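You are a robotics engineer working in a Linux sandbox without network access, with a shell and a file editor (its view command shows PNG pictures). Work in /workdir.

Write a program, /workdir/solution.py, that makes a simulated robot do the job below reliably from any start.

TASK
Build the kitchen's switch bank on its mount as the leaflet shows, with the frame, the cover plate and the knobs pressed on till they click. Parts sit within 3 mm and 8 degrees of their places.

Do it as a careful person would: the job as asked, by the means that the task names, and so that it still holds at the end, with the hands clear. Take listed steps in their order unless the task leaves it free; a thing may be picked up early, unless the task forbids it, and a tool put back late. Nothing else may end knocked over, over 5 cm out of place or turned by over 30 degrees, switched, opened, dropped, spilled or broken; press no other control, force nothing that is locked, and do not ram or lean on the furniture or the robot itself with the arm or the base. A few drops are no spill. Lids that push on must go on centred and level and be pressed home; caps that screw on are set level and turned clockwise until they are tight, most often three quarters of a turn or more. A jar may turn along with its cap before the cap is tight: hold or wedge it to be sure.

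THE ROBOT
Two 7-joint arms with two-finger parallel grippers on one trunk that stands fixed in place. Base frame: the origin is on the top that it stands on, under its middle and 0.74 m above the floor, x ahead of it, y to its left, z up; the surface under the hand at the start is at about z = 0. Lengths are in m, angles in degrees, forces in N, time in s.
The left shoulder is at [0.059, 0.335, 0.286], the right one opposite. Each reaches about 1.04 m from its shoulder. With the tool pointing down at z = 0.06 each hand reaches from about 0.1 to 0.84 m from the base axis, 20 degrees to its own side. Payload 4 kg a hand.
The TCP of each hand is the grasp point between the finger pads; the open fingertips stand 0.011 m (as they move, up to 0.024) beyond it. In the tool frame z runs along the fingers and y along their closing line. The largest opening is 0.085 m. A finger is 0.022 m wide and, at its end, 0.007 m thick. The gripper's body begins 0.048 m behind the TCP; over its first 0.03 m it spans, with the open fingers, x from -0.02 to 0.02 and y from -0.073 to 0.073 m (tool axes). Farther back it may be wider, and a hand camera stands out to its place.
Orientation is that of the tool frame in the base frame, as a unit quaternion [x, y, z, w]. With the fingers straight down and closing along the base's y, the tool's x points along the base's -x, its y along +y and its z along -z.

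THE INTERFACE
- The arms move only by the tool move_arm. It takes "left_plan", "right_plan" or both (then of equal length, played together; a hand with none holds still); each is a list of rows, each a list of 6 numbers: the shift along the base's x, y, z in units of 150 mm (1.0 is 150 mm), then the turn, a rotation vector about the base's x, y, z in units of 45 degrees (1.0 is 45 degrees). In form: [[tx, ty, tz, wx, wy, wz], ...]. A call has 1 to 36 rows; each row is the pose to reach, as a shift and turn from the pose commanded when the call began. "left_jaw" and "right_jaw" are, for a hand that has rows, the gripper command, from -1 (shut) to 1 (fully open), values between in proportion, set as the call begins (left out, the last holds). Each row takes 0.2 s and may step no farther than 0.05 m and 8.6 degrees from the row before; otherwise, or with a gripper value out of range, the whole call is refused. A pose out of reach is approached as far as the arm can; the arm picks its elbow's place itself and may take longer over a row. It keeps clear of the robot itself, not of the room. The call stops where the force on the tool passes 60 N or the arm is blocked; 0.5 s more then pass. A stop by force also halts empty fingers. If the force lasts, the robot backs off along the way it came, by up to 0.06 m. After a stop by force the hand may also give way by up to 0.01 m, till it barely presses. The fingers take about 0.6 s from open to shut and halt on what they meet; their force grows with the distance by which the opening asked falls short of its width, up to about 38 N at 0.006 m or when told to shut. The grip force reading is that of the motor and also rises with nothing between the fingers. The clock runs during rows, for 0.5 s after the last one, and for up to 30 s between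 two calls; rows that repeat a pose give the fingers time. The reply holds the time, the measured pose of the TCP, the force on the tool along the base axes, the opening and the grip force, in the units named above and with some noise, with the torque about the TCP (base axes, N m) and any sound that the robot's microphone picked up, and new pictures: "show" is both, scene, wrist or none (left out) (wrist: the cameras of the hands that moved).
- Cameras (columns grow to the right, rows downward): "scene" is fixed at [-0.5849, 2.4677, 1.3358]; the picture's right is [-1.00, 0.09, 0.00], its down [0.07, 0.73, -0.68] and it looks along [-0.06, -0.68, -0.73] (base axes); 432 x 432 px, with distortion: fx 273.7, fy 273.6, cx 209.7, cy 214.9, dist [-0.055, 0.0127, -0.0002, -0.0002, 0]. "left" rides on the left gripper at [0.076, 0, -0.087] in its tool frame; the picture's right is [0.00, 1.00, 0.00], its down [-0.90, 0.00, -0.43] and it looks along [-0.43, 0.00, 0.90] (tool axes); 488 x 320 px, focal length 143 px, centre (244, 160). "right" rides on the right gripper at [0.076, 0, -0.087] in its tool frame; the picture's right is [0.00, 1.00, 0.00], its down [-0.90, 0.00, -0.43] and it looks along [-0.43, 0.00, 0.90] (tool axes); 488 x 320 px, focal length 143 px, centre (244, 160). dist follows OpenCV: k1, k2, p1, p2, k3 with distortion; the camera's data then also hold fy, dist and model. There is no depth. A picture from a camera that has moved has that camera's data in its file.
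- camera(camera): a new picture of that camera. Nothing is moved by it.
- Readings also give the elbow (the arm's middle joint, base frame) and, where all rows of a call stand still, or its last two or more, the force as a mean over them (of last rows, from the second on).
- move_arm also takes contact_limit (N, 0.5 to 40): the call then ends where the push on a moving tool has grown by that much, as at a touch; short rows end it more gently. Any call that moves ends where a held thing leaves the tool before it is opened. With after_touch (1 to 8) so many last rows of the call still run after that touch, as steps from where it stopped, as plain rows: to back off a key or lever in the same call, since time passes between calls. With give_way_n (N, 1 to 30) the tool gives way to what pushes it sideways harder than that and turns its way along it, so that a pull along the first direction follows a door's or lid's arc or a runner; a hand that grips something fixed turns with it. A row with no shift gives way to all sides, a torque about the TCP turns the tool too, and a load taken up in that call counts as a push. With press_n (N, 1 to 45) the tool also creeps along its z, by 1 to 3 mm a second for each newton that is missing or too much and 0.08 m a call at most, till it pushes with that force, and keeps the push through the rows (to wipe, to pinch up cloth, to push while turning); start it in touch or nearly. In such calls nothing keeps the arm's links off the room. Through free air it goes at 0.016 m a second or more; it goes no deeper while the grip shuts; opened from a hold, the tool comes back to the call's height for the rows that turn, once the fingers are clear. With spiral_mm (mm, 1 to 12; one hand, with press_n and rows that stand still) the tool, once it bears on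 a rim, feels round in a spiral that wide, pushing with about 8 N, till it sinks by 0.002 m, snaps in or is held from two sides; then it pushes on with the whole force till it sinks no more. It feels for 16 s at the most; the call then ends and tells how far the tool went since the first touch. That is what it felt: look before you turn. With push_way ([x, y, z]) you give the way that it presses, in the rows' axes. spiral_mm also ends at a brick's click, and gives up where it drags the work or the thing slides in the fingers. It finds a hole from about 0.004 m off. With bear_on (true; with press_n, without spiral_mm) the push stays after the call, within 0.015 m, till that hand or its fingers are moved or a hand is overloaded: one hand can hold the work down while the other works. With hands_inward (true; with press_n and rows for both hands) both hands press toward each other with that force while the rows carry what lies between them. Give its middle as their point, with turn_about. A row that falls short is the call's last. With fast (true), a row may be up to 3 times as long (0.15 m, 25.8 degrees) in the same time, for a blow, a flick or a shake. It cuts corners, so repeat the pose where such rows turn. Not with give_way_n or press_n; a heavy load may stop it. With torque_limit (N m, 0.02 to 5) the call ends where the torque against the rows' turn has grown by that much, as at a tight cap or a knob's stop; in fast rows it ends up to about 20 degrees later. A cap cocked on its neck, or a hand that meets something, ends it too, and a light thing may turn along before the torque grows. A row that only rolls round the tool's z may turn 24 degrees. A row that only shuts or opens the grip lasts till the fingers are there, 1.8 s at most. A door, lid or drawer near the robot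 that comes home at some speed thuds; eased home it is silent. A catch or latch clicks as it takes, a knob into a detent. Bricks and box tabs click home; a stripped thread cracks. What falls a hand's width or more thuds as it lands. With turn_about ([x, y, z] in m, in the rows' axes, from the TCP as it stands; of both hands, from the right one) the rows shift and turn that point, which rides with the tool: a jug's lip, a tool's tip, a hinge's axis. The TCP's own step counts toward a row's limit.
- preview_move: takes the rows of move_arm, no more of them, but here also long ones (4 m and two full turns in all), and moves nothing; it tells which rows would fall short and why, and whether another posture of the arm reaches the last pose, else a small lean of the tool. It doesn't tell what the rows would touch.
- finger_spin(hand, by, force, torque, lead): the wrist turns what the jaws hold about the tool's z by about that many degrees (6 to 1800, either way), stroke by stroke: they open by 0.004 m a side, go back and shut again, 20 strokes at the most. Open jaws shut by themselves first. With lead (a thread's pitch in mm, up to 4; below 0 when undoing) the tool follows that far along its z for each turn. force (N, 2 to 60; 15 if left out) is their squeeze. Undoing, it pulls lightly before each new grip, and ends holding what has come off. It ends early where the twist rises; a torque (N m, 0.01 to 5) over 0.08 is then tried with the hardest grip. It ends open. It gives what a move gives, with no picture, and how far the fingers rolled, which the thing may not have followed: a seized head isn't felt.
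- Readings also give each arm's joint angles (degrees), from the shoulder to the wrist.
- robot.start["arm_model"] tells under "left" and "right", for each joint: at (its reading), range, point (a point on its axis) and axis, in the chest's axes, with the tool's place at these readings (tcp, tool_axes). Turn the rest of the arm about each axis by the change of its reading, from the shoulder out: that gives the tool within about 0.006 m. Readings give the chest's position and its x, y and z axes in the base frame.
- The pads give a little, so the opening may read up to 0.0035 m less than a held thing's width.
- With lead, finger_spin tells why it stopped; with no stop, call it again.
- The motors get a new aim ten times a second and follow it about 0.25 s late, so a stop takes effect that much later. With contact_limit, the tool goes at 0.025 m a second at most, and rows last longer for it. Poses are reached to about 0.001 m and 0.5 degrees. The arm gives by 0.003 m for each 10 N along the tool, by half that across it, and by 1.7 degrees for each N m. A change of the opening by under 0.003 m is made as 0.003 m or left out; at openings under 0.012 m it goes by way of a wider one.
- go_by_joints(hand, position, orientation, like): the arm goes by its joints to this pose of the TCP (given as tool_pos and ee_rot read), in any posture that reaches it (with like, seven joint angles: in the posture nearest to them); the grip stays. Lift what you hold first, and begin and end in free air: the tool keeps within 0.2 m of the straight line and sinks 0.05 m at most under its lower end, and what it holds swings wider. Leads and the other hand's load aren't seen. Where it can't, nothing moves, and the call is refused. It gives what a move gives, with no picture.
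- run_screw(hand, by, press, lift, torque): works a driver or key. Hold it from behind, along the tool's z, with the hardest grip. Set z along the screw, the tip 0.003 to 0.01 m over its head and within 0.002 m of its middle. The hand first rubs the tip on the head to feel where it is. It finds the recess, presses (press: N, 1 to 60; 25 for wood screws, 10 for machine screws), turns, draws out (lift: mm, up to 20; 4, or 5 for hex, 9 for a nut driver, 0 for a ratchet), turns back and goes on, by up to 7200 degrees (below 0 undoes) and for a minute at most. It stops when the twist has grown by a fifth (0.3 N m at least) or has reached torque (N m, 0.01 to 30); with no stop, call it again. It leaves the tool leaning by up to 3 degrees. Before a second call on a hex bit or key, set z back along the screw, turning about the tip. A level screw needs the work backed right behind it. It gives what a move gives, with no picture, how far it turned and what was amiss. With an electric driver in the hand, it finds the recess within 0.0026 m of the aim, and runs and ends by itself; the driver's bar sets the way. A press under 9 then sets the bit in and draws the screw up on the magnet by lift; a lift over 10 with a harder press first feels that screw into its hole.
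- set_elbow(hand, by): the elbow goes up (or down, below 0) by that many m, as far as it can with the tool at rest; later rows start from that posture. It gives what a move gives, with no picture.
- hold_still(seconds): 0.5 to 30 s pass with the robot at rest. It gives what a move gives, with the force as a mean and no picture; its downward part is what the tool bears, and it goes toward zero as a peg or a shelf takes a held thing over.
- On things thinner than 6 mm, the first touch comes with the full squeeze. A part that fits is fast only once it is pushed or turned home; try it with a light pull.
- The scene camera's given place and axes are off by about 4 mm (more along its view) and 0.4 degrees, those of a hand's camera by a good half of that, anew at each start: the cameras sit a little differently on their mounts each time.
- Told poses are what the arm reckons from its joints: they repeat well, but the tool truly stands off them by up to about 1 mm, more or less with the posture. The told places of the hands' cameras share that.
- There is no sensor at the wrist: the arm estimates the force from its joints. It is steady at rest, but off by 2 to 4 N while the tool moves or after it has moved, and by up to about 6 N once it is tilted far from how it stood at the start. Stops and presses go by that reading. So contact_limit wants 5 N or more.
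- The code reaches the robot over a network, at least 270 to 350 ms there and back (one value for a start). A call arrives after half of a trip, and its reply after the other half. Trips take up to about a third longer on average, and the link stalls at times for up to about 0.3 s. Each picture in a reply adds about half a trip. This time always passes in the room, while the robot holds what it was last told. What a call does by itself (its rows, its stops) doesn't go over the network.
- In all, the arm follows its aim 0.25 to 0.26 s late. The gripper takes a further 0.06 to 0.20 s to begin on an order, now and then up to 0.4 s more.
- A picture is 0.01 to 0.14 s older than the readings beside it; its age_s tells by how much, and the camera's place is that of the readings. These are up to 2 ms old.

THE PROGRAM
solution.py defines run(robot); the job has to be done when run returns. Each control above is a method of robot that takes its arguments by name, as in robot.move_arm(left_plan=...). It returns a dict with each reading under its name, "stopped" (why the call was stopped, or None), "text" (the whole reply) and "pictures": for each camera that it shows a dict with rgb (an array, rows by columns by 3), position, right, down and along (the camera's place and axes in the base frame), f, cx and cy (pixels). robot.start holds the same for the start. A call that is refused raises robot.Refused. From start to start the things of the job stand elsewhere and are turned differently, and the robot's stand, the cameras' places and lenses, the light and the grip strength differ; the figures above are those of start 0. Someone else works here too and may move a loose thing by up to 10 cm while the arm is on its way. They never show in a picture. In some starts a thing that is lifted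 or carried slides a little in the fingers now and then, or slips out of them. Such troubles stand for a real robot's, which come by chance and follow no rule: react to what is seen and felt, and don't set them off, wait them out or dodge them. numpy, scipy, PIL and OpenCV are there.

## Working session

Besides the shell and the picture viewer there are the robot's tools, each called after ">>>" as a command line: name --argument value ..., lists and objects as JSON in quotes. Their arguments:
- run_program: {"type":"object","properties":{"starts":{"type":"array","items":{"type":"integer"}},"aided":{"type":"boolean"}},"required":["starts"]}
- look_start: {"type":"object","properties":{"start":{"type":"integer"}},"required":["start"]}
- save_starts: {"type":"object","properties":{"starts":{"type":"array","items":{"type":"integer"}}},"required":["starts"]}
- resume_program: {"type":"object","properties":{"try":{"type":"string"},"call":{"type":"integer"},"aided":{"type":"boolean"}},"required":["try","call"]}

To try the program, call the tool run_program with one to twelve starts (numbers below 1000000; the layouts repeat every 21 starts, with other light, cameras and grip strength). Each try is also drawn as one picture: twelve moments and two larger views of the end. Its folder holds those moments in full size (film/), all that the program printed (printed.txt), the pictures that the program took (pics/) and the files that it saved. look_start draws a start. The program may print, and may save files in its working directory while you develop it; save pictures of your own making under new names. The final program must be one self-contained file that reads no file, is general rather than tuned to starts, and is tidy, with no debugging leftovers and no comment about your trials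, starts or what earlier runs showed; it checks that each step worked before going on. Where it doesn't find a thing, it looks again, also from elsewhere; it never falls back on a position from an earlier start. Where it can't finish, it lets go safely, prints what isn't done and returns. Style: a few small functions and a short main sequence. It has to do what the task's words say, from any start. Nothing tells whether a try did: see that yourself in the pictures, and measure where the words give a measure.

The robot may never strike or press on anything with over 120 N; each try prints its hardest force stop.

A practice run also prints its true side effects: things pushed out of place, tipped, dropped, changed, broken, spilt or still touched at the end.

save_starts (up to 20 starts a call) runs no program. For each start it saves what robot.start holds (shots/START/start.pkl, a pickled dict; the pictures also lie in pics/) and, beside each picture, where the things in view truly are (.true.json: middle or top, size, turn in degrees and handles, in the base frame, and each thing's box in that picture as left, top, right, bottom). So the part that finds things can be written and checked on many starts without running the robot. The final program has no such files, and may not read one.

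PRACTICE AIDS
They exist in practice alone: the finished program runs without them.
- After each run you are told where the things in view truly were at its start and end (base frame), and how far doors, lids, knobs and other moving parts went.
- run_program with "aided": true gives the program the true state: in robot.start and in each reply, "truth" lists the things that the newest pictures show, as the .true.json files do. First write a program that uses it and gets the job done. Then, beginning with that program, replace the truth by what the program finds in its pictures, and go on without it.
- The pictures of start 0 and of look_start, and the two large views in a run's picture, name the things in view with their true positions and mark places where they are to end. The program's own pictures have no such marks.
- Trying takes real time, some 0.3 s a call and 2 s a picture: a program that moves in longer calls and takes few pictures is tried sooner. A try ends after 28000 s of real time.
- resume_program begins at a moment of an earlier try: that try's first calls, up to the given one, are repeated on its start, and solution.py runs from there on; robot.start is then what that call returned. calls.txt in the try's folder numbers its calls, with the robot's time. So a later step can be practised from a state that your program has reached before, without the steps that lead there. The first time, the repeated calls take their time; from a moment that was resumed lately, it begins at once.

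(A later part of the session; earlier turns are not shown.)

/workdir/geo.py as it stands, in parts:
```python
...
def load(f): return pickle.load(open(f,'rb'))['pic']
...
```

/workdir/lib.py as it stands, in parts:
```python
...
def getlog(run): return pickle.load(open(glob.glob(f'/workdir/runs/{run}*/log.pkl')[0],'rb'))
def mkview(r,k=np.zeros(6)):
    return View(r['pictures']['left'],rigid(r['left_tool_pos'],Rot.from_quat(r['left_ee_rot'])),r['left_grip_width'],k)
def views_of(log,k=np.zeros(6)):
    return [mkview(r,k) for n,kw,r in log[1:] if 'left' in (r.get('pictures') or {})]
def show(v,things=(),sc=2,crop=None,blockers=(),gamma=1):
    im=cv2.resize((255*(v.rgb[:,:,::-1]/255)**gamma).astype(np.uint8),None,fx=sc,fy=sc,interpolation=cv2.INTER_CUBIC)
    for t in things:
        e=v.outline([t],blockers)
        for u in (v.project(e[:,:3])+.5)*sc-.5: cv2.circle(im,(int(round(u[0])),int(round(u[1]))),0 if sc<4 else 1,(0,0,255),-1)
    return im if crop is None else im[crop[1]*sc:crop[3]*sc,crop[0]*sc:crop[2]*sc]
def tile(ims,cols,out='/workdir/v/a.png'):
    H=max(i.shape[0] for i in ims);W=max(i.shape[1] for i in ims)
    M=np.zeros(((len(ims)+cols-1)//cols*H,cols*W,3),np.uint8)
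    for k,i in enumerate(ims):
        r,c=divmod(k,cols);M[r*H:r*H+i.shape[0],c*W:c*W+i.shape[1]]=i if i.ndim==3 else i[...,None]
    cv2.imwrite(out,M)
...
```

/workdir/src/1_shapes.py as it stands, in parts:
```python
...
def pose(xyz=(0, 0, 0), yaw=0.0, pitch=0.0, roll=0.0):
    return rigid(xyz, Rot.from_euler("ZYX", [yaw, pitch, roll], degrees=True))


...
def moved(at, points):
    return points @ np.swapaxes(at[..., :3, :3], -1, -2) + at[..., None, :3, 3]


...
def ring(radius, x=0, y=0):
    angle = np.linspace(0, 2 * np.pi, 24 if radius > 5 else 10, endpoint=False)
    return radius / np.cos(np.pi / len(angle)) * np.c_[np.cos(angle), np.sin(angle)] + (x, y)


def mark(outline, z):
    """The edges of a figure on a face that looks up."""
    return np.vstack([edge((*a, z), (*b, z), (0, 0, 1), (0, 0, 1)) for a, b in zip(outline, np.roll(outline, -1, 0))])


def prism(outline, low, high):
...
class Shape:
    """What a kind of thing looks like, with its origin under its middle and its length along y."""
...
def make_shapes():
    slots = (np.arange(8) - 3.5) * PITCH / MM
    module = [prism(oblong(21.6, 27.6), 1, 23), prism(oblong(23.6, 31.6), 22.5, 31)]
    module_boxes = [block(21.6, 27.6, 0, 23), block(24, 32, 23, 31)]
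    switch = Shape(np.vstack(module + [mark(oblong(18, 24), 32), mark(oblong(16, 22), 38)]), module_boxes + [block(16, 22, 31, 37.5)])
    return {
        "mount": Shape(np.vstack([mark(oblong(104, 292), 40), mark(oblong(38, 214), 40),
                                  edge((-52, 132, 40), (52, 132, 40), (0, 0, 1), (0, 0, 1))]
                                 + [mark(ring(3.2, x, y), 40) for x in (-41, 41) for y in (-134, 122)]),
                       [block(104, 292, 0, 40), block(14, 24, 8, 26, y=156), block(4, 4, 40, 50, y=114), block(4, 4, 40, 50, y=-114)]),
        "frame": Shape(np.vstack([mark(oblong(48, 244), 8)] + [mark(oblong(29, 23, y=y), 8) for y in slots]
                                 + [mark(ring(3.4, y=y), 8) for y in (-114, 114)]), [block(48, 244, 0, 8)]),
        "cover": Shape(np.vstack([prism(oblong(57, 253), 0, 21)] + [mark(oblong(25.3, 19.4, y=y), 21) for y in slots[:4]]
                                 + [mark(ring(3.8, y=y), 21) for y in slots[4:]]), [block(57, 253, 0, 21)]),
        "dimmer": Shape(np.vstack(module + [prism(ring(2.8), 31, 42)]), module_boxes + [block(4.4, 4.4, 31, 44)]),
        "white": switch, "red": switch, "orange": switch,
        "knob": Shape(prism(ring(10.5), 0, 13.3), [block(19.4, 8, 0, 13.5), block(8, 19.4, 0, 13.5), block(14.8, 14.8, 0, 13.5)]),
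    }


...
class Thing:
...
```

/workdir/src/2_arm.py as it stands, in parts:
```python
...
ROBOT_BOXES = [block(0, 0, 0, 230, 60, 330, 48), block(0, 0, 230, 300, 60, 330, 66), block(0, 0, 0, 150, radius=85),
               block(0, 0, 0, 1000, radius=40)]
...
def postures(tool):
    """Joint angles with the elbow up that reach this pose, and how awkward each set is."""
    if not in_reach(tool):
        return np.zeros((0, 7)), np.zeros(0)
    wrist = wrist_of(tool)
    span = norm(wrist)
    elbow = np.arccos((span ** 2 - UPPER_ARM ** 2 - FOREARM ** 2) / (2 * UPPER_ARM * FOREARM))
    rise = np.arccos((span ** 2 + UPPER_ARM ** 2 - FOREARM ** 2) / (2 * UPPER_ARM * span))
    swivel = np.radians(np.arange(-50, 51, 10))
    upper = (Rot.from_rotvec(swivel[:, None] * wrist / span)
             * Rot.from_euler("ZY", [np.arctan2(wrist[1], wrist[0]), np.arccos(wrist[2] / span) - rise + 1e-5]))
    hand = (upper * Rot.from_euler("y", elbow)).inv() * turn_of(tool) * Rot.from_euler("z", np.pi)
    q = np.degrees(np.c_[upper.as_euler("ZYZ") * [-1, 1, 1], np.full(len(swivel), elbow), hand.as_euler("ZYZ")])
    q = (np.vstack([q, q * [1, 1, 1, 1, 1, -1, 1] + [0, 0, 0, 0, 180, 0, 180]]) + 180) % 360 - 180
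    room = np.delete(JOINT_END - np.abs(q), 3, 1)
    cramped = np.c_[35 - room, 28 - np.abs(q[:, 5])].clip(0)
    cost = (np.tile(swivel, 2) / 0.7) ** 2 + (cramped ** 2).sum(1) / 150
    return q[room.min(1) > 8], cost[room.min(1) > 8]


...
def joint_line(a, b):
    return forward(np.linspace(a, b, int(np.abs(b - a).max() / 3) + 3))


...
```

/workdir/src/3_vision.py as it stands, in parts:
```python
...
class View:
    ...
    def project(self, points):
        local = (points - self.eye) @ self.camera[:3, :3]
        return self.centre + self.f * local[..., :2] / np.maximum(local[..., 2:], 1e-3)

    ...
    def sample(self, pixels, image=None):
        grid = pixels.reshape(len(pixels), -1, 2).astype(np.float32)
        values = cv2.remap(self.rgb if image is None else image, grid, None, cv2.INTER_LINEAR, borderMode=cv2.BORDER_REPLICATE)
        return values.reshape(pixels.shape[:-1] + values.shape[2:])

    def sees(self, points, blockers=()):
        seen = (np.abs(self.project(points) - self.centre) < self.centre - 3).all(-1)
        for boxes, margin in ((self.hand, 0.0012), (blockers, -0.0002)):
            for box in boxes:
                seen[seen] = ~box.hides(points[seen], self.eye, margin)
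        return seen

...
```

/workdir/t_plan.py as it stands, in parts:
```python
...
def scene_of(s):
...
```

```bash
cd /workdir; for s in 12 5 14 16 17; do echo "#### $s"; grep -E 'MOVED|LOST|TROUBLE|REFUSED|NO GRASP|BAD' runs/010_start$s/dev.txt | cut -c1-260; echo snaps $(grep -c snap runs/010_start$s/dev.txt); echo short $(grep short runs/010_start$s/dev.txt | awk '{printf "%.1f ", $3}'); python3 - <<EOF
import re
L=open('runs/010_start$s/dev.txt').read().split('\n'); out=[]
for l in L:
    if '==' in l: out.append('| '+l.split()[2])
    m=re.search(r'held \[(.*?)\]',l)
    if m: v=[float(x) for x in m[1].split()]; out.append('%.1f/%.0f'%(v[2],v[4]))
print(' '.join(out))
EOF
done; sed -n '/== cover/,$p' runs/010_start12/dev.txt | cut -c1-170 | grep -v -E 'down|shut|lift|refit'
```

```text
#### 12
snaps 5
short 0.8 -0.9 0.3 0.5 -0.4 -0.0 -0.1 -0.5 -0.3 0.1 1.3 -0.1 -0.1 -5.1 0.5 -8.7 0.9 -10.5 1.8 -2.7
| frame 0.1/-1 0.3/-0 0.3/-0 | dimmer -0.1/0 0.3/0 -0.1/-1 | dimmer 0.0/1 3.3/1 2.5/1 | dimmer -0.1/2 0.9/0 -0.2/-0 | dimmer -0.1/-1 1.1/-0 2.1/-0 | white -0.2/0 0.4/0 -0.1/-0 | white 0.9/0 -0.4/-1 -0.8/-1 | red -0.5/-0 -3.5/-2 -3.1/-2 | orange -0.0/1 -0.9/-0 0.0/-0 | cover -0.2/-0 -0.7/-0 -0.4/-0 | knob 1.4/0 0.7/0 -0.6/-0 | knob -7.0/-0 -5.6/-1 -4.5/-0 | knob -9.3/-1 -6.2/-0 -6.2/-0 | knob 0.7/-0 -0.2/0 1.3/0
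#### 5
snaps 1
short 1.2 -0.2 -0.3 -0.6 -0.0 -0.5
| frame -0.0/-0 -0.4/-0 -0.1/-0 | dimmer -0.3/0 0.0/1 -0.2/1 | dimmer -0.4/0 -0.3/1 -0.4/1 | dimmer -1.1/0 0.4/0 1.0/0 | dimmer -0.3/0 -0.6/0 -1.3/-0 | white
#### 14
[223] REFUSED go_by_joints it found no way there; nothing moved
[223] REFUSED go_by_joints it found no way there; nothing moved
[224] REFUSED go_by_joints it found no way there; nothing moved
[224] REFUSED go_by_joints it found no way there; nothing moved
[224] REFUSED go_by_joints it found no way there; nothing moved
[225] REFUSED go_by_joints it found no way there; nothing moved
[225] TROUBLE no clear way for the arm tcp [461.7 273.9 381.7] F [-1.5, -1.9, -2.1] w 0.0567 stop  
snaps 1
short 0.6 -2.5 0.2 0.0 0.3 0.5 0.0 0.5 16.1 0.3
| frame -1.0/-0 -1.1/-0 -1.1/-0 | dimmer -0.7/0 -1.0/1 -0.9/1 | dimmer -0.7/1 -1.7/-1 -2.1/-0 | dimmer -0.5/1 -1.8/1 -1.8/0 | dimmer -0.6/1 0.3/1 0.5/1 | white -0.1/-1 -2.4/-2 -2.1/-2 | white 2.0/-1 -2.3/0 -1.7/1 | red 1.1/-0 1.0/1 0.7/0 | orange -0.5/3 0.2/-1 -0.7/-1 | cover -1.6/0
#### 16
[221] REFUSED go_by_joints it found no way there; nothing moved
[221] REFUSED go_by_joints it found no way there; nothing moved
[221] REFUSED go_by_joints it found no way there; nothing moved
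[222] REFUSED go_by_joints it found no way there; nothing moved
[222] REFUSED go_by_joints it found no way there; nothing moved
[222] REFUSED go_by_joints it found no way there; nothing moved
[222] REFUSED go_by_joints it found no way there; nothing moved
[222] REFUSED go_by_joints it found no way there; nothing moved
[224] REFUSED go_by_joints it found no way there; nothing moved
[224] TROUBLE no clear way for the arm tcp [658.3 531.  431.9] F [0.7, 1.1, -3.3] w 0.0569 stop  
snaps 1
short 0.7 -2.1 0.2 0.4 -0.1 0.2 -0.1 -0.2 0.2 -0.0
| frame -0.7/-0 -0.5/-1 -0.7/-0 | dimmer -0.2/1 -0.9/-1 -0.2/0 | dimmer 0.4/0 -1.7/-1 -0.9/1 | dimmer -0.7/0 -0.6/-1 -0.7/0 | dimmer 0.1/1 -0.3/1 -0.5/1 | white 0.3/-1 -1.9/-1 -2.6/-1 | white 0.2/0 0.6/-0 -0.6/-0 | red -0.8/-0 0.2/0 -1.0/0 | orange -1.1/3 -1.1/-0 0.1/0 | cover -0.5/-0
#### 17
[220] REFUSED go_by_joints it found no way there; nothing moved
[220] REFUSED go_by_joints it found no way there; nothing moved
[221] REFUSED go_by_joints it found no way there; nothing moved
[221] REFUSED go_by_joints it found no way there; nothing moved
[221] REFUSED go_by_joints it found no way there; nothing moved
[222] REFUSED go_by_joints it found no way there; nothing moved
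[222] TROUBLE no clear way for the arm tcp [444.7 188.2 322.1] F [0.1, 3.3, 0.3] w 0.0568 stop  
snaps 1
short 1.1 -0.5 -0.3 0.1 0.2 -0.3 1.1 -0.2 2.7 0.2
| frame -0.3/0 -0.3/0 -0.4/-0 | dimmer -0.4/1 0.6/1 -0.1/1 | dimmer 0.5/0 -0.3/1 0.2/0 | dimmer -1.1/-0 0.4/-1 -0.4/-1 | dimmer -1.0/-0 -1.8/-0 -4.2/-0 | white 1.9/-1 1.1/-1 3.2/-1 | white -3.3/1 0.2/-1 -0.2/-1 | red 3.3/2 1.6/2 4.2/2 | orange 5.4/4 4.2/-1 2.0/-0 | cover -1.2/-0
[204] == cover [450. 482.   0.   0.   0.   6.] width 0.057 lean 12.0
[211] held0 [-0.38  0.19 -0.01  0.    0.   -0.02] 0.7382
[213] held [-0.06 -0.33 -0.23  0.02 -0.08  0.03] 0.8134
[215] held [ 0.37 -0.07 -0.67  0.   -0.11  0.05] 0.8422
[215] ref [-0.01 -0.25 -0.13  0.01 -0.    0.02] 0.8977
[217] held [ 0.06  0.1  -0.39 -0.   -0.01  0.1 ] 0.8231
[217] ref [-0.17 -0.16  0.1  -0.02  0.   -0.01] 0.9356
[219] truth [([0.255, 0.54, 0.063], -90.0, 0)]
[220] insert tcp [254.8 541.3  67.4] F [0.2, 0.4, 0.3] w 0.0571 stop stopped in row 1 (left hand): the force on the tool changed by as much 
[220] short 1.289
[222] press tcp [255.2 541.7  66. ] F [-3.1, -3.1, 29.8] w 0.0571 stop  snap
[222] short -0.111
[226] placed [-0.25 -0.32  0.01 -0.09 -0.01 -0.19] 0.7967 truth [([0.255, 0.54, 0.05], -90.0, 0)]
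[226] == knob [385. 308.   0.   0.   0.  11.] width 0.021 lean 12.0
[235] held0 [ 0.78  0.03  0.    0.   -0.   -0.  ] 0.5232
[237] held [-0.01 -0.03  1.41 -0.    0.2   0.  ] 0.644
[239] held [-0.03 -0.01  0.67 -0.    0.05  0.  ] 0.4656
[239] ref [-0.04  0.15  0.23 -0.06  0.01 -0.1 ] 0.85
[241] held [ 0.03 -0.04 -0.62 -0.   -0.36  0.  ] 0.3904
[241] ref [-0.11  0.22  0.24 -0.08  0.02 -0.05] 0.8228
[243] truth [([0.254, 0.632, 0.082], 73.0, 0)]
[244] insert tcp [254.2 633.2  91.2] F [-0.3, -0.6, 0.3] w 0.0204 stop  
[244] short -0.0734
[246] press tcp [254.5 633.7  86.2] F [-3.9, -5.1, 29.5] w 0.0204 stop  snap
[246] short -5.0734
[250] placed [ 0.88 -0.08 -1.89 -0.84 -0.11  0.14] 0.7426 truth [([0.255, 0.632, 0.069], 70.0, 0)]
[250] == knob [ 316.  334.    0.   -0.   -0. -162.] width 0.021 lean 18.0
[257] held0 [ 0.17 -0.01 -0.   -0.   -0.    0.  ] 0.3205
[259] held [ 0.13 -0.01 -7.02  0.   -0.3   0.  ] 0.4343
[261] held [ 0.11 -0.01 -5.61 -0.   -0.55  0.  ] 0.3876
[261] ref [ 0.11  0.12  0.32 -0.08  0.   -0.12] 0.8044
[263] held [ 0.08 -0.02 -4.47 -0.   -0.47  0.  ] 0.5
[263] ref [-0.14  0.25  0.26 -0.1   0.   -0.09] 0.8365
[265] truth [([0.255, 0.602, 0.086], -117.0, 2)]
[266] insert tcp [253.6 609.5  96.1] F [-1.1, 0.4, 1.1] w 0.0208 stop  
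[266] short 0.5012
[268] press tcp [253.9 610.7  86.9] F [-4.6, -2.2, 29.5] w 0.0208 stop  snap
[268] short -8.6988
[272] placed [-0.25 -0.3  -0.81 -1.16  0.46 -0.06] 0.5238 truth [([0.256, 0.604, 0.069], -113.0, 0)]
[272] == knob [271. 271.   0.   0.   0. 128.] width 0.021 lean 18.0
[279] held0 [ 0.69  0.01 -0.    0.   -0.   -0.  ] 0.3015
[281] held [ 0.19 -0.03 -9.29  0.   -0.58  0.  ] 0.5606
[283] held [ 0.08  0.   -6.15  0.   -0.4   0.  ] 0.3318
[283] ref [ 0.05  0.33  0.24 -0.06  0.   -0.07] 0.853
[285] held [ 0.08 -0.01 -6.15  0.   -0.31  0.  ] 0.3882
[285] ref [-0.24  0.1   0.29 -0.03  0.   -0.08] 0.8314
[287] truth [([0.255, 0.576, 0.088], -165.0, 0)]
[288] insert tcp [253.6 582.7  98.2] F [-1.1, -1.0, -0.1] w 0.0208 stop stopped in row 1 (left hand): the force on the tool changed by as much 
[288] short 0.9367
[290] press tcp [254.2 581.8  86.8] F [-2.6, -4.3, 28.5] w 0.0208 stop  
[290] short -10.4633
[294] placed [-5.44  0.96  1.01  0.2  -0.16  0.09] 0.59 truth [([0.256, 0.574, 0.072], -165.0, 37)]
[294] == knob [ 181.  223.    0.   -0.   -0. -107.] width 0.021 lean 18.0
[301] held0 [-0.78 -0.01 -0.   -0.    0.    0.  ] 0.5125
[303] held [-0.07  0.01  0.66  0.   -0.06  0.  ] 0.4364
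[305] held [-0.03 -0.02 -0.21 -0.    0.29 -0.  ] 0.5001
[305] ref [-0.12  0.12  0.4  -0.07  0.   -0.04] 0.8277
[307] held [-0.05 -0.02  1.29 -0.    0.48 -0.  ] 0.6163
[307] ref [ 0.19  0.14  0.34 -0.02  0.   -0.11] 0.8259
[309] truth [([0.255, 0.553, 0.081], 15.0, 0)]
[310] insert tcp [253.3 557.2  91.6] F [-0.4, -0.1, 0.3] w 0.0208 stop stopped in row 1 (left hand): the force on the tool changed by as much 
[310] short 1.8342
[312] press tcp [253.6 557.7  87.1] F [-1.4, -6.2, 28.2] w 0.0208 stop  snap
[312] short -2.6658
[316] placed [-1.08  0.97 -0.65 -0.59  0.04 -0.14] 0.6155 truth [([0.255, 0.552, 0.069], 14.0, 2)]
[316] real time 360
```

```bash
cd /workdir; python3 - <<'EOF'
from lib import *
for s in (14,16,17,5):
    log=getlog(f'010_start{s}'); print('###',s)
    q=None
    for i,(n,kw,r) in enumerate(log):
        if i>len(log)-16 and n=='go_by_joints':
            if 'refused' in r: print('REF',q,'->',np.array(kw['like']).round(0),np.array(kw['position']))
            else: print('ok ',q,'->',np.array(r['left_joint angles']).round(0),np.array(kw['position']))
        if 'left_joint angles' in r: q=np.array(r['left_joint angles']).round(0)
# stats of all ok legs: max joint change
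big=[]
for f in glob.glob('runs/0{07,08,10}*/log.pkl')+glob.glob('runs/007*/log.pkl')+glob.glob('runs/008*/log.pkl')+glob.glob('runs/010*/log.pkl'):
    log=pickle.load(open(f,'rb')); q=None
    for n,kw,r in log:
        if n=='go_by_joints':
            d=np.array(kw['like'])-q; path=joint_line(q,np.array(kw['like']))
            off=norm(path[:,:3,3]-np.linspace(path[0,:3,3],path[-1,:3,3],len(path)),axis=1).max()
            tilt=np.degrees(np.arccos(-path[:,2,2])); 
            big.append((np.abs(d).max(),off,tilt.max()-tilt[[0,-1]].max(),'refused' in r, 0 if 'refused' in r else np.abs(np.array(r['left_joint angles'])-kw['like']).max()))
        if 'left_joint angles' in r: q=np.array(r['left_joint angles'])
big=np.array(big); print(len(big)); print(big[big[:,3]>0]); ok=big[big[:,3]==0]; print(ok[np.argsort(-ok[:,0])[:8]]); print(ok[np.argsort(-ok[:,2])[:5]]); print(ok[np.argsort(-ok[:,4])[:5]])
EOF
```

```text
### 14
ok  [-29.  41. -17. 114. -36.  43. 135.] -> [-36.  21. -25. 100. -28.  71. 114.] [0.45 0.27 0.28]
REF [-36.  21. -25. 100. -28.  71. 114.] -> [  3.  10. -13. 112. -91.  -6.  76.] [0.65 0.2  0.37]
REF [-36.  21. -25. 100. -28.  71. 114.] -> [  3.  11. -12. 112. -91.  -5.  75.] [0.65 0.2  0.36]
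ok  [-36.  21. -25. 100. -28.  71. 114.] -> [-36.  19. -25.  94. -28.  78. 110.] [0.46 0.27 0.32]
REF [-36.  19. -25.  94. -28.  78. 110.] -> [-44.  16. -67. 106. -89. -11.  67.] [0.67 0.19 0.44]
REF [-36.  19. -25.  94. -28.  78. 110.] -> [  3.  10. -12. 109. -91.  -1.  74.] [0.66 0.18 0.39]
REF [-36.  19. -25.  94. -28.  78. 110.] -> [-44.  17. -66. 106. -89. -11.  68.] [0.67 0.19 0.44]
ok  [-36.  19. -25.  94. -28.  78. 110.] -> [-36.  17. -25.  85. -28.  88. 105.] [0.46 0.27 0.38]
REF [-36.  17. -25.  85. -28.  88. 105.] -> [-61.  13. -81.  97. -90.  -9.  72.] [0.69 0.23 0.59]
### 16
ok  [  -6.   36.  -20.  111. -140.  -48.   43.] -> [ -12.   22.  -27.  100. -151.  -69.   58.] [0.46 0.37 0.23]
REF [ -12.   22.  -27.  100. -151.  -69.   58.] -> [-29.  13. -12. 111. -83.  -0. 101.] [0.65 0.51 0.35]
REF [ -12.   22.  -27.  100. -151.  -69.   58.] -> [-48.  17. -35. 113. -79.  -6.  97.] [0.63 0.51 0.32]
REF [ -12.   22.  -27.  100. -151.  -69.   58.] -> [-29.  14. -13. 111. -82.  -1. 101.] [0.65 0.51 0.35]
ok  [ -12.   22.  -27.  100. -151.  -69.   58.] -> [ -12.   20.  -27.   94. -153.  -76.   62.] [0.47 0.37 0.27]
REF [ -12.   20.  -27.   94. -153.  -76.   62.] -> [-29.  10. -13. 105. -83.   1. 102.] [0.67 0.51 0.44]
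REF [ -12.   20.  -27.   94. -153.  -76.   62.] -> [-44.  18. -31. 112. -80. -13.  99.] [0.63 0.55 0.32]
REF [ -12.   20.  -27.   94. -153.  -76.   62.] -> [-48.  16. -36. 110. -80. -10.  98.] [0.64 0.54 0.35]
REF [ -12.   20.  -27.   94. -153.  -76.   62.] -> [-30.  13. -14. 108. -83.  -4. 103.] [0.65 0.53 0.38]
REF [ -12.   20.  -27.   94. -153.  -76.   62.] -> [-30.  11. -14. 105. -83.   1. 102.] [0.67 0.51 0.43]
ok  [ -12.   20.  -27.   94. -153.  -76.   62.] -> [ -13.   19.  -28.   86. -154.  -84.   66.] [0.47 0.37 0.32]
ok  [ -13.   19.  -28.   86. -154.  -84.   66.] -> [ -41.   18.  -44.   92. -117.  -41.   80.] [0.66 0.53 0.43]
REF [ -41.   18.  -44.   92. -117.  -41.   80.] -> [-75.  16. -66.  98. -79.   0.  94.] [0.69 0.5  0.54]
### 17
ok  [ -4.  36.  -3. 116. -47.  41. 134.] -> [ -2.  19.   0. 107. -35.  62. 114.] [0.44 0.19 0.23]
REF [ -2.  19.   0. 107. -35.  62. 114.] -> [ 18.  10.   0. 118. -95.  -4.  76.] [0.6  0.18 0.31]
REF [ -2.  19.   0. 107. -35.  62. 114.] -> [ 18.  11.   0. 119. -95.  -3.  76.] [0.6  0.17 0.3 ]
ok  [ -2.  19.   0. 107. -35.  62. 114.] -> [ -2.  16.   0. 103. -33.  68. 109.] [0.44 0.19 0.27]
REF [ -2.  16.   0. 103. -33.  68. 109.] -> [-25.  19. -54. 114. -90. -12.  63.] [0.62 0.13 0.33]
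REF [ -2.  16.   0. 103. -33.  68. 109.] -> [ 18.   9.   0. 117. -94.  -0.  74.] [0.61 0.16 0.33]
REF [ -2.  16.   0. 103. -33.  68. 109.] -> [-25.  19. -54. 114. -90. -12.  63.] [0.62 0.13 0.32]
ok  [ -2.  16.   0. 103. -33.  68. 109.] -> [ -2.  13.   0.  96. -31.  76. 105.] [0.44 0.19 0.32]
REF [ -2.  13.   0.  96. -31.  76. 105.] -> [-30.  17. -59. 107. -90. -13.  63.] [0.66 0.13 0.41]
### 5
ok  [ -6.  29.  37. 124. -60.  24.  67.] -> [-41.  14.   1. 136. -20.  45. 148.] [0.26 0.41 0.13]
425
[[68.89  0.09  0.21  1.    0.  ]
 [72.41  0.09  0.07  1.    0.  ]
 [68.93  0.09  0.24  1.    0.  ]
 [76.49  0.1   0.21  1.    0.  ]
 [73.36  0.09  0.27  1.    0.  ]
 [73.31  0.09  0.12  1.    0.  ]
 [71.26  0.09  0.3   1.    0.  ]
 [76.35  0.1   0.23  1.    0.  ]
 [41.46  0.04  0.    1.    0.  ]
 [65.89  0.08  0.49  1.    0.  ]
 [64.86  0.08  0.59  1.    0.  ]
 [80.17  0.09  2.92  1.    0.  ]
 [67.86  0.08  0.79  1.    0.  ]
 [80.15  0.09  2.95  1.    0.  ]
 [88.55  0.1   2.78  1.    0.  ]
 [77.06  0.09  0.41  1.    0.  ]
 [76.15  0.09  0.52  1.    0.  ]
 [89.22  0.1   2.83  1.    0.  ]
 [79.65  0.09  0.78  1.    0.  ]
 [88.96  0.1   2.84  1.    0.  ]
 [96.77  0.12  2.05  1.    0.  ]]
[[295.61   0.02   0.     0.     9.1 ]
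 [288.95   0.06   6.55   0.     3.01]
 [278.92   0.02   0.     0.     7.41]
 [278.48   0.02   0.     0.     7.29]
 [276.6    0.     0.     0.     1.56]
 [276.4    0.     0.     0.     0.99]
 [276.02   0.     0.     0.     2.69]
 [275.73   0.     0.     0.     2.09]]
[[ 73.4    0.08   7.96   0.     0.9 ]
 [288.95   0.06   6.55   0.     3.01]
 [ 90.12   0.04   5.85   0.     2.32]
 [ 83.91   0.03   5.67   0.     2.56]
 [ 60.     0.07   5.02   0.     1.4 ]]
[[105.89   0.01   0.     0.    18.89]
 [106.82   0.01   0.     0.    18.22]
 [ 52.75   0.01   0.     0.    17.7 ]
 [ 52.34   0.01   0.     0.    16.8 ]
 [ 52.14   0.01   0.     0.    16.5 ]]<stdin>:18: RuntimeWarning: invalid value encountered in arccos
```

```bash
cd /workdir; cat >> lib.py <<'EOF'
import re
def cal_of(run):
    m=re.search(r'cal \[(.*?)\]',open(f'/workdir/runs/{run}/dev.txt').read()); return np.array(m[1].split(),float)*1e-3
EOF
grep -A3 '== knob' runs/010_start12/dev.txt | grep -E 'refit'; python3 - <<'EOF'
from lib import *
log=getlog('010_start12'); k=cal_of('010_start12')
ims=[]
for i0,xy in [(251,(.316,.334)),(273,(.271,.271))]:
    idx=[i for i in range(i0,i0+16) if 'left' in (log[i][2].get('pictures') or {})][:4]
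    for i in idx:
        v=mkview(log[i][2],k)
        t=[u for u in log[i][2]['truth'] if u['name']=='dimmer knob']; t=min(t,key=lambda u:norm(np.array(u['centre'])-v.tool[:3,3]))
        th=Thing('knob',pose(np.array(t['centre'])-(0.0007,0.0007,.007)))
        c=v.project(th.at[:3,3]+(0,0,.01)).astype(int); cr=(c[0]-25,c[1]-22,c[0]+25,c[1]+22)
        ims+=[show(v,[],sc=9,crop=cr,gamma=.8),show(v,[th],sc=9,crop=cr,gamma=.8)]
tile(ims,4)
EOF
```

```text
[231] refit [-0.84  1.38 -0.   -0.   -0.   -0.  ] 0.5387
[253] refit [ 2.66  0.78 -0.    0.   -0.   -0.  ] 0.5322
[275] refit [ 3.03  0.6  -0.   -0.   -0.   -0.  ] 0.5781
[297] refit [ 1.07  0.24 -0.    0.   -0.   -0.  ] 0.5402
```

View /workdir/v/a.png

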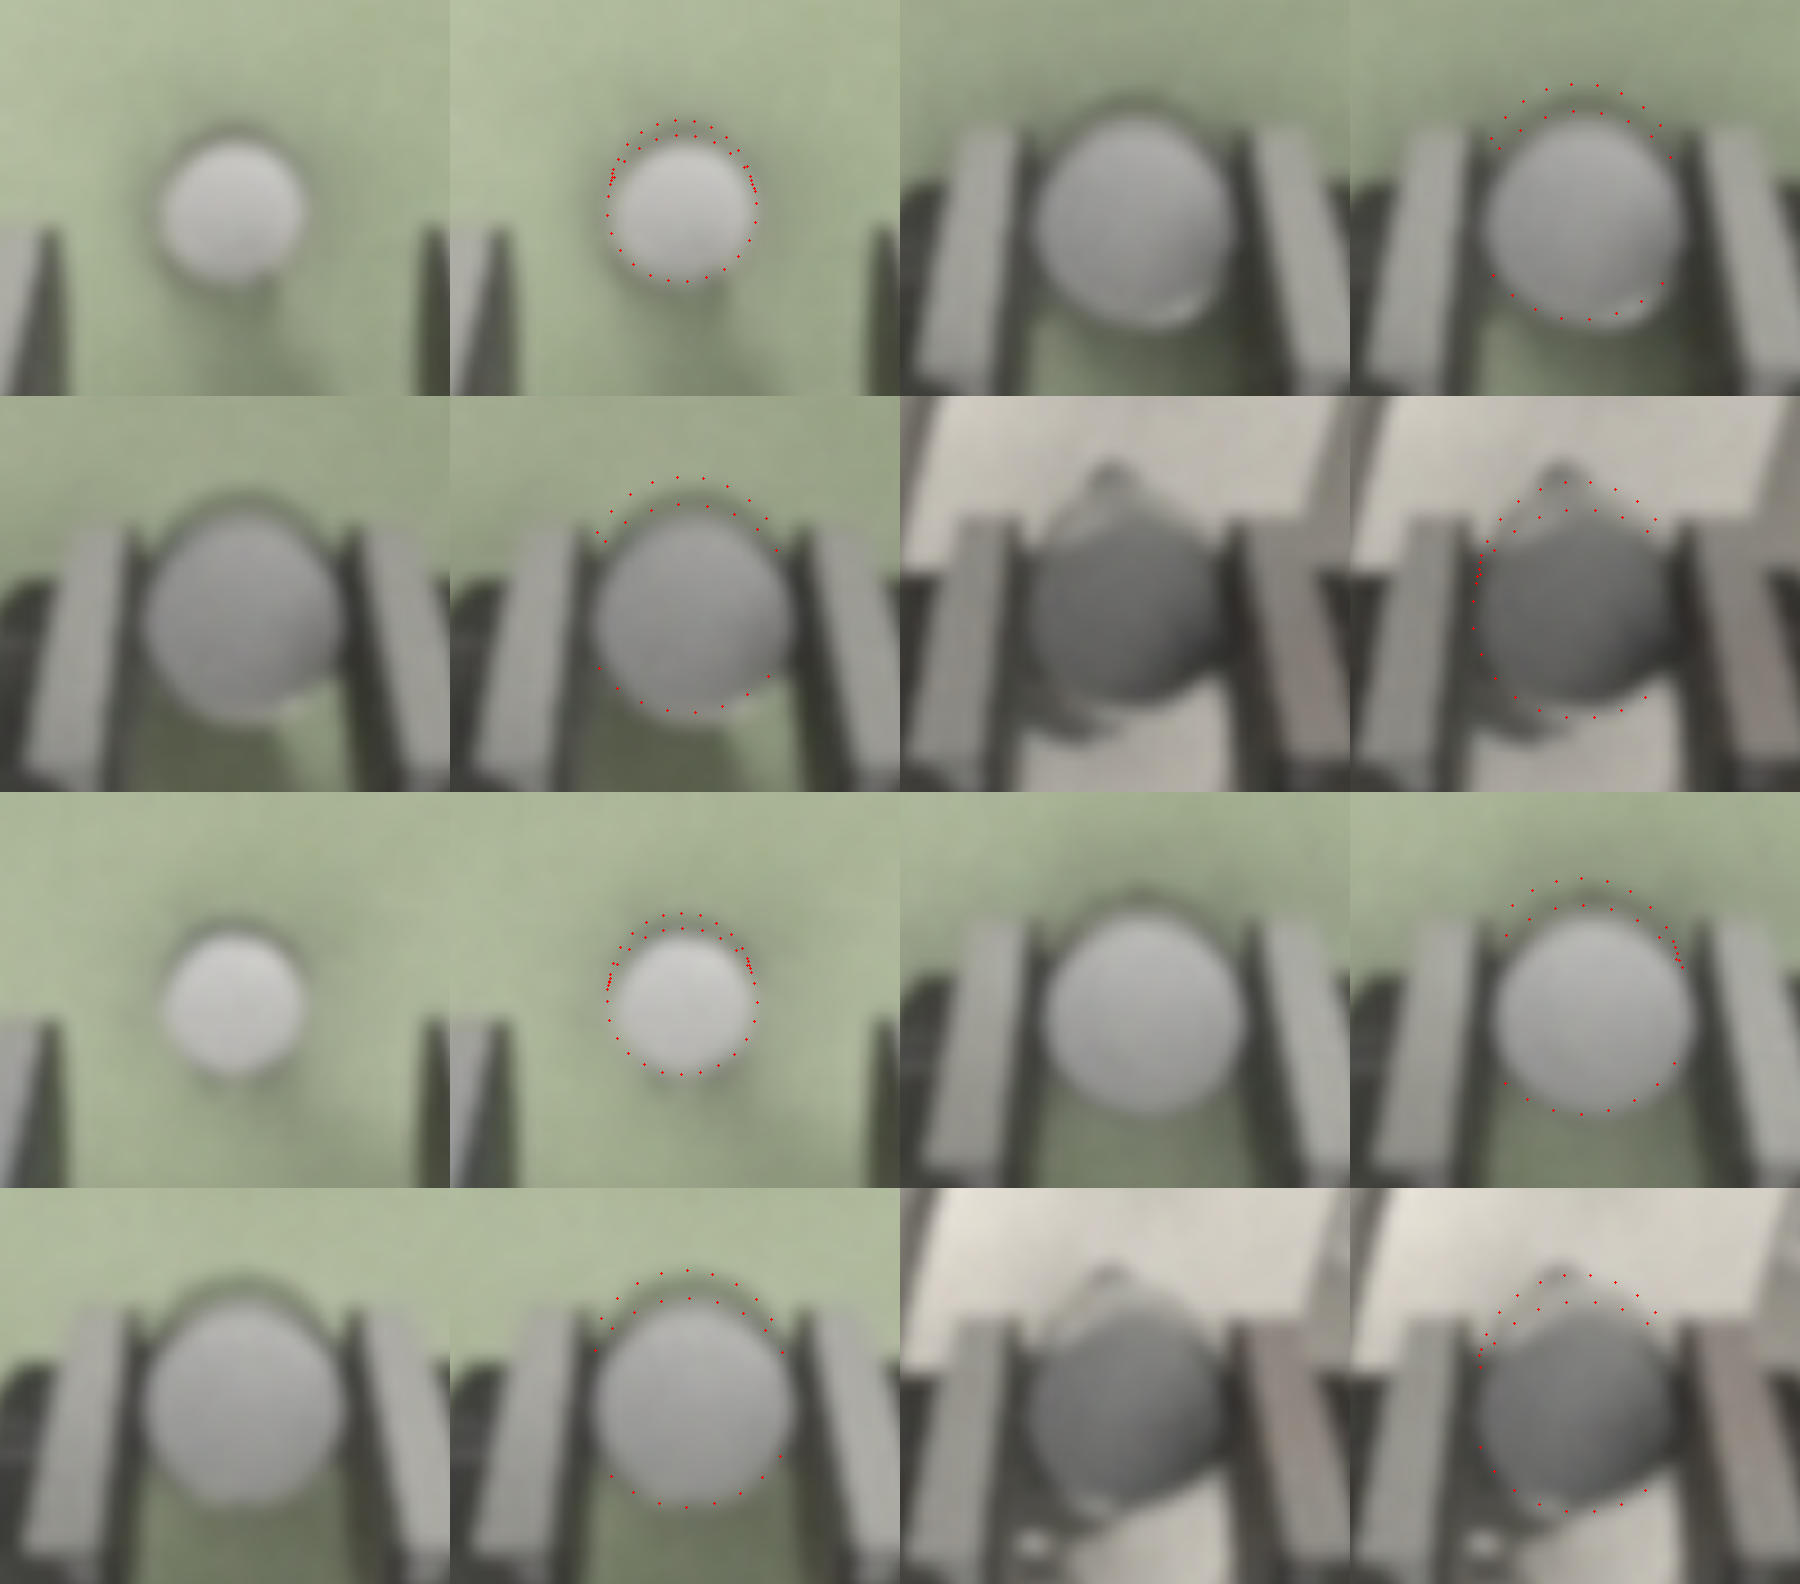

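```bash
cd /workdir
python3 - <<'EOF'
p='src/1_shapes.py'; s=open(p).read()
s=s.replace('Shape(prism(ring(10.5), 0, 13.3), [','Shape(mark(ring(10.2), 13.5), [')
open(p,'w').write(s)
p='src/2_arm.py'; s=open(p).read()
s=s.replace('''    q = (np.vstack([q, q * [1, 1, 1, 1, 1, -1, 1] + [0, 0, 0, 0, 180, 0, 180]]) + 180) % 360 - 180
''','')
s=s.replace("np.c_[35 - room, 28 - np.abs(q[:, 5])]","np.c_[35 - room, 28 - q[:, 5]]").replace("(np.tile(swivel, 2) / 0.7)","(swivel / 0.7)")
open(p,'w').write(s)
EOF
cat > t_col.py <<'EOF'
from lib import *
from t_plan import scene_of
ims=[]
for s in range(20):
    log,k,mount,things,fixed=scene_of(s)
    V=views_of(log,k)
    g=np.array(list(product(np.arange(-.2,.2,.01),np.arange(-.3,.3,.01),[0])))+mount[:3,3]
    tab=[];mt=[]
    for v in V:
        L=np.log(cv2.GaussianBlur(v.rgb,(0,0),.6)+4); v.c=np.dstack([L[...,1]-L[...,0],L[...,1]-L[...,2]])
        p=g[v.sees(g,Thing('mount',mount).boxes+ROBOT_BOXES)]
        tab.append(np.median(v.sample(v.project(p),v.c),0))
        p=moved(mount,np.array(list(product([.03,.04],np.arange(-.1,.1,.01),[.04])))); p=p[v.sees(p,ROBOT_BOXES)]
        if len(p): mt.append(np.median(v.sample(v.project(p),v.c),0))
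    tab=np.array(tab);mt=np.array(mt)
    print(s,'table',np.median(tab,0),tab.std(0)*100,'mount',np.median(mt,0),mt.std(0)*100,'diff',np.median(tab,0)-np.median(mt,0), 'bright',np.median(V[0].rgb))
    if s in (0,1,4,8,9,13):
        t=np.median(tab,0)
        for v in (V[2],V[6]):
            d=t-v.c; a=d@[.55,.83]; b=np.abs(d@[.83,-.55])
            ims+=[show(v,sc=1),np.uint8(np.dstack([a/.3,a/.3,np.maximum(a,b)/.3]).clip(0,1)*255)]
tile(ims,4)
EOF
python3 t_col.py
```

```text
0 table [0.03 0.2 ] [0.62 0.69] mount [-0.06  0.05] [0.29 0.7 ] diff [0.09 0.15] bright 90.34918
1 table [0.07 0.09] [0.28 0.32] mount [-0.02 -0.06] [0.08 0.12] diff [0.09 0.15] bright 107.69981
2 table [0.06 0.2 ] [0.27 0.44] mount [-0.03  0.05] [0.16 0.39] diff [0.09 0.15] bright 106.66971
3 table [0.09 0.22] [0.31 0.25] mount [-0.    0.06] [0.43 0.61] diff [0.09 0.16] bright 89.61625
4 table [0.12 0.14] [0.27 0.44] mount [ 0.02 -0.  ] [0.17 0.4 ] diff [0.1  0.14] bright 121.19925
5 table [0.07 0.25] [0.23 0.42] mount [-0.03  0.09] [0.32 0.77] diff [0.09 0.16] bright 97.24368
6 table [0.05 0.24] [0.19 0.62] mount [-0.04  0.08] [0.12 0.62] diff [0.09 0.17] bright 91.52037
7 table [0.08 0.22] [0.36 0.47] mount [-0.02  0.06] [0.25 0.43] diff [0.09 0.15] bright 101.84533
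8 table [0.05 0.3 ] [0.42 0.49] mount [-0.05  0.15] [0.23 0.2 ] diff [0.1  0.15] bright 84.15297
9 table [-0.03  0.29] [0.28 0.28] mount [-0.12  0.12] [0.14 0.56] diff [0.09 0.16] bright 84.349396
10 table [0.08 0.21] [0.35 0.32] mount [-0.01  0.06] [0.15 0.45] diff [0.1  0.15] bright 116.71931
11 table [0.1  0.22] [0.44 0.55] mount [0.   0.06] [0.16 0.61] diff [0.09 0.15] bright 106.34047
12 table [0.07 0.22] [0.46 0.52] mount [-0.03  0.07] [0.21 0.63] diff [0.09 0.15] bright 127.19476
13 table [0.03 0.32] [0.39 0.27] mount [-0.07  0.17] [0.27 0.5 ] diff [0.09 0.15] bright 81.00917
14 table [0.11 0.19] [0.41 0.44] mount [0.01 0.04] [0.14 0.39] diff [0.1  0.15] bright 75.6456
15 table [0.01 0.28] [0.4  0.38] mount [-0.07  0.11] [0.15 0.17] diff [0.09 0.16] bright 97.341965
16 table [0.04 0.24] [0.39 0.24] mount [-0.05  0.09] [0.32 0.53] diff [0.09 0.15] bright 98.1958
17 table [0.04 0.29] [0.36 0.3 ] mount [-0.05  0.13] [0.22 0.5 ] diff [0.09 0.16] bright 91.04239
18 table [0.05 0.23] [0.28 0.34] mount [-0.05  0.07] [0.27 0.48] diff [0.09 0.16] bright 82.56468
19 table [0.05 0.24] [0.51 0.68] mount [-0.05  0.08] [0.27 0.47] diff [0.09 0.15] bright 100.72415
```

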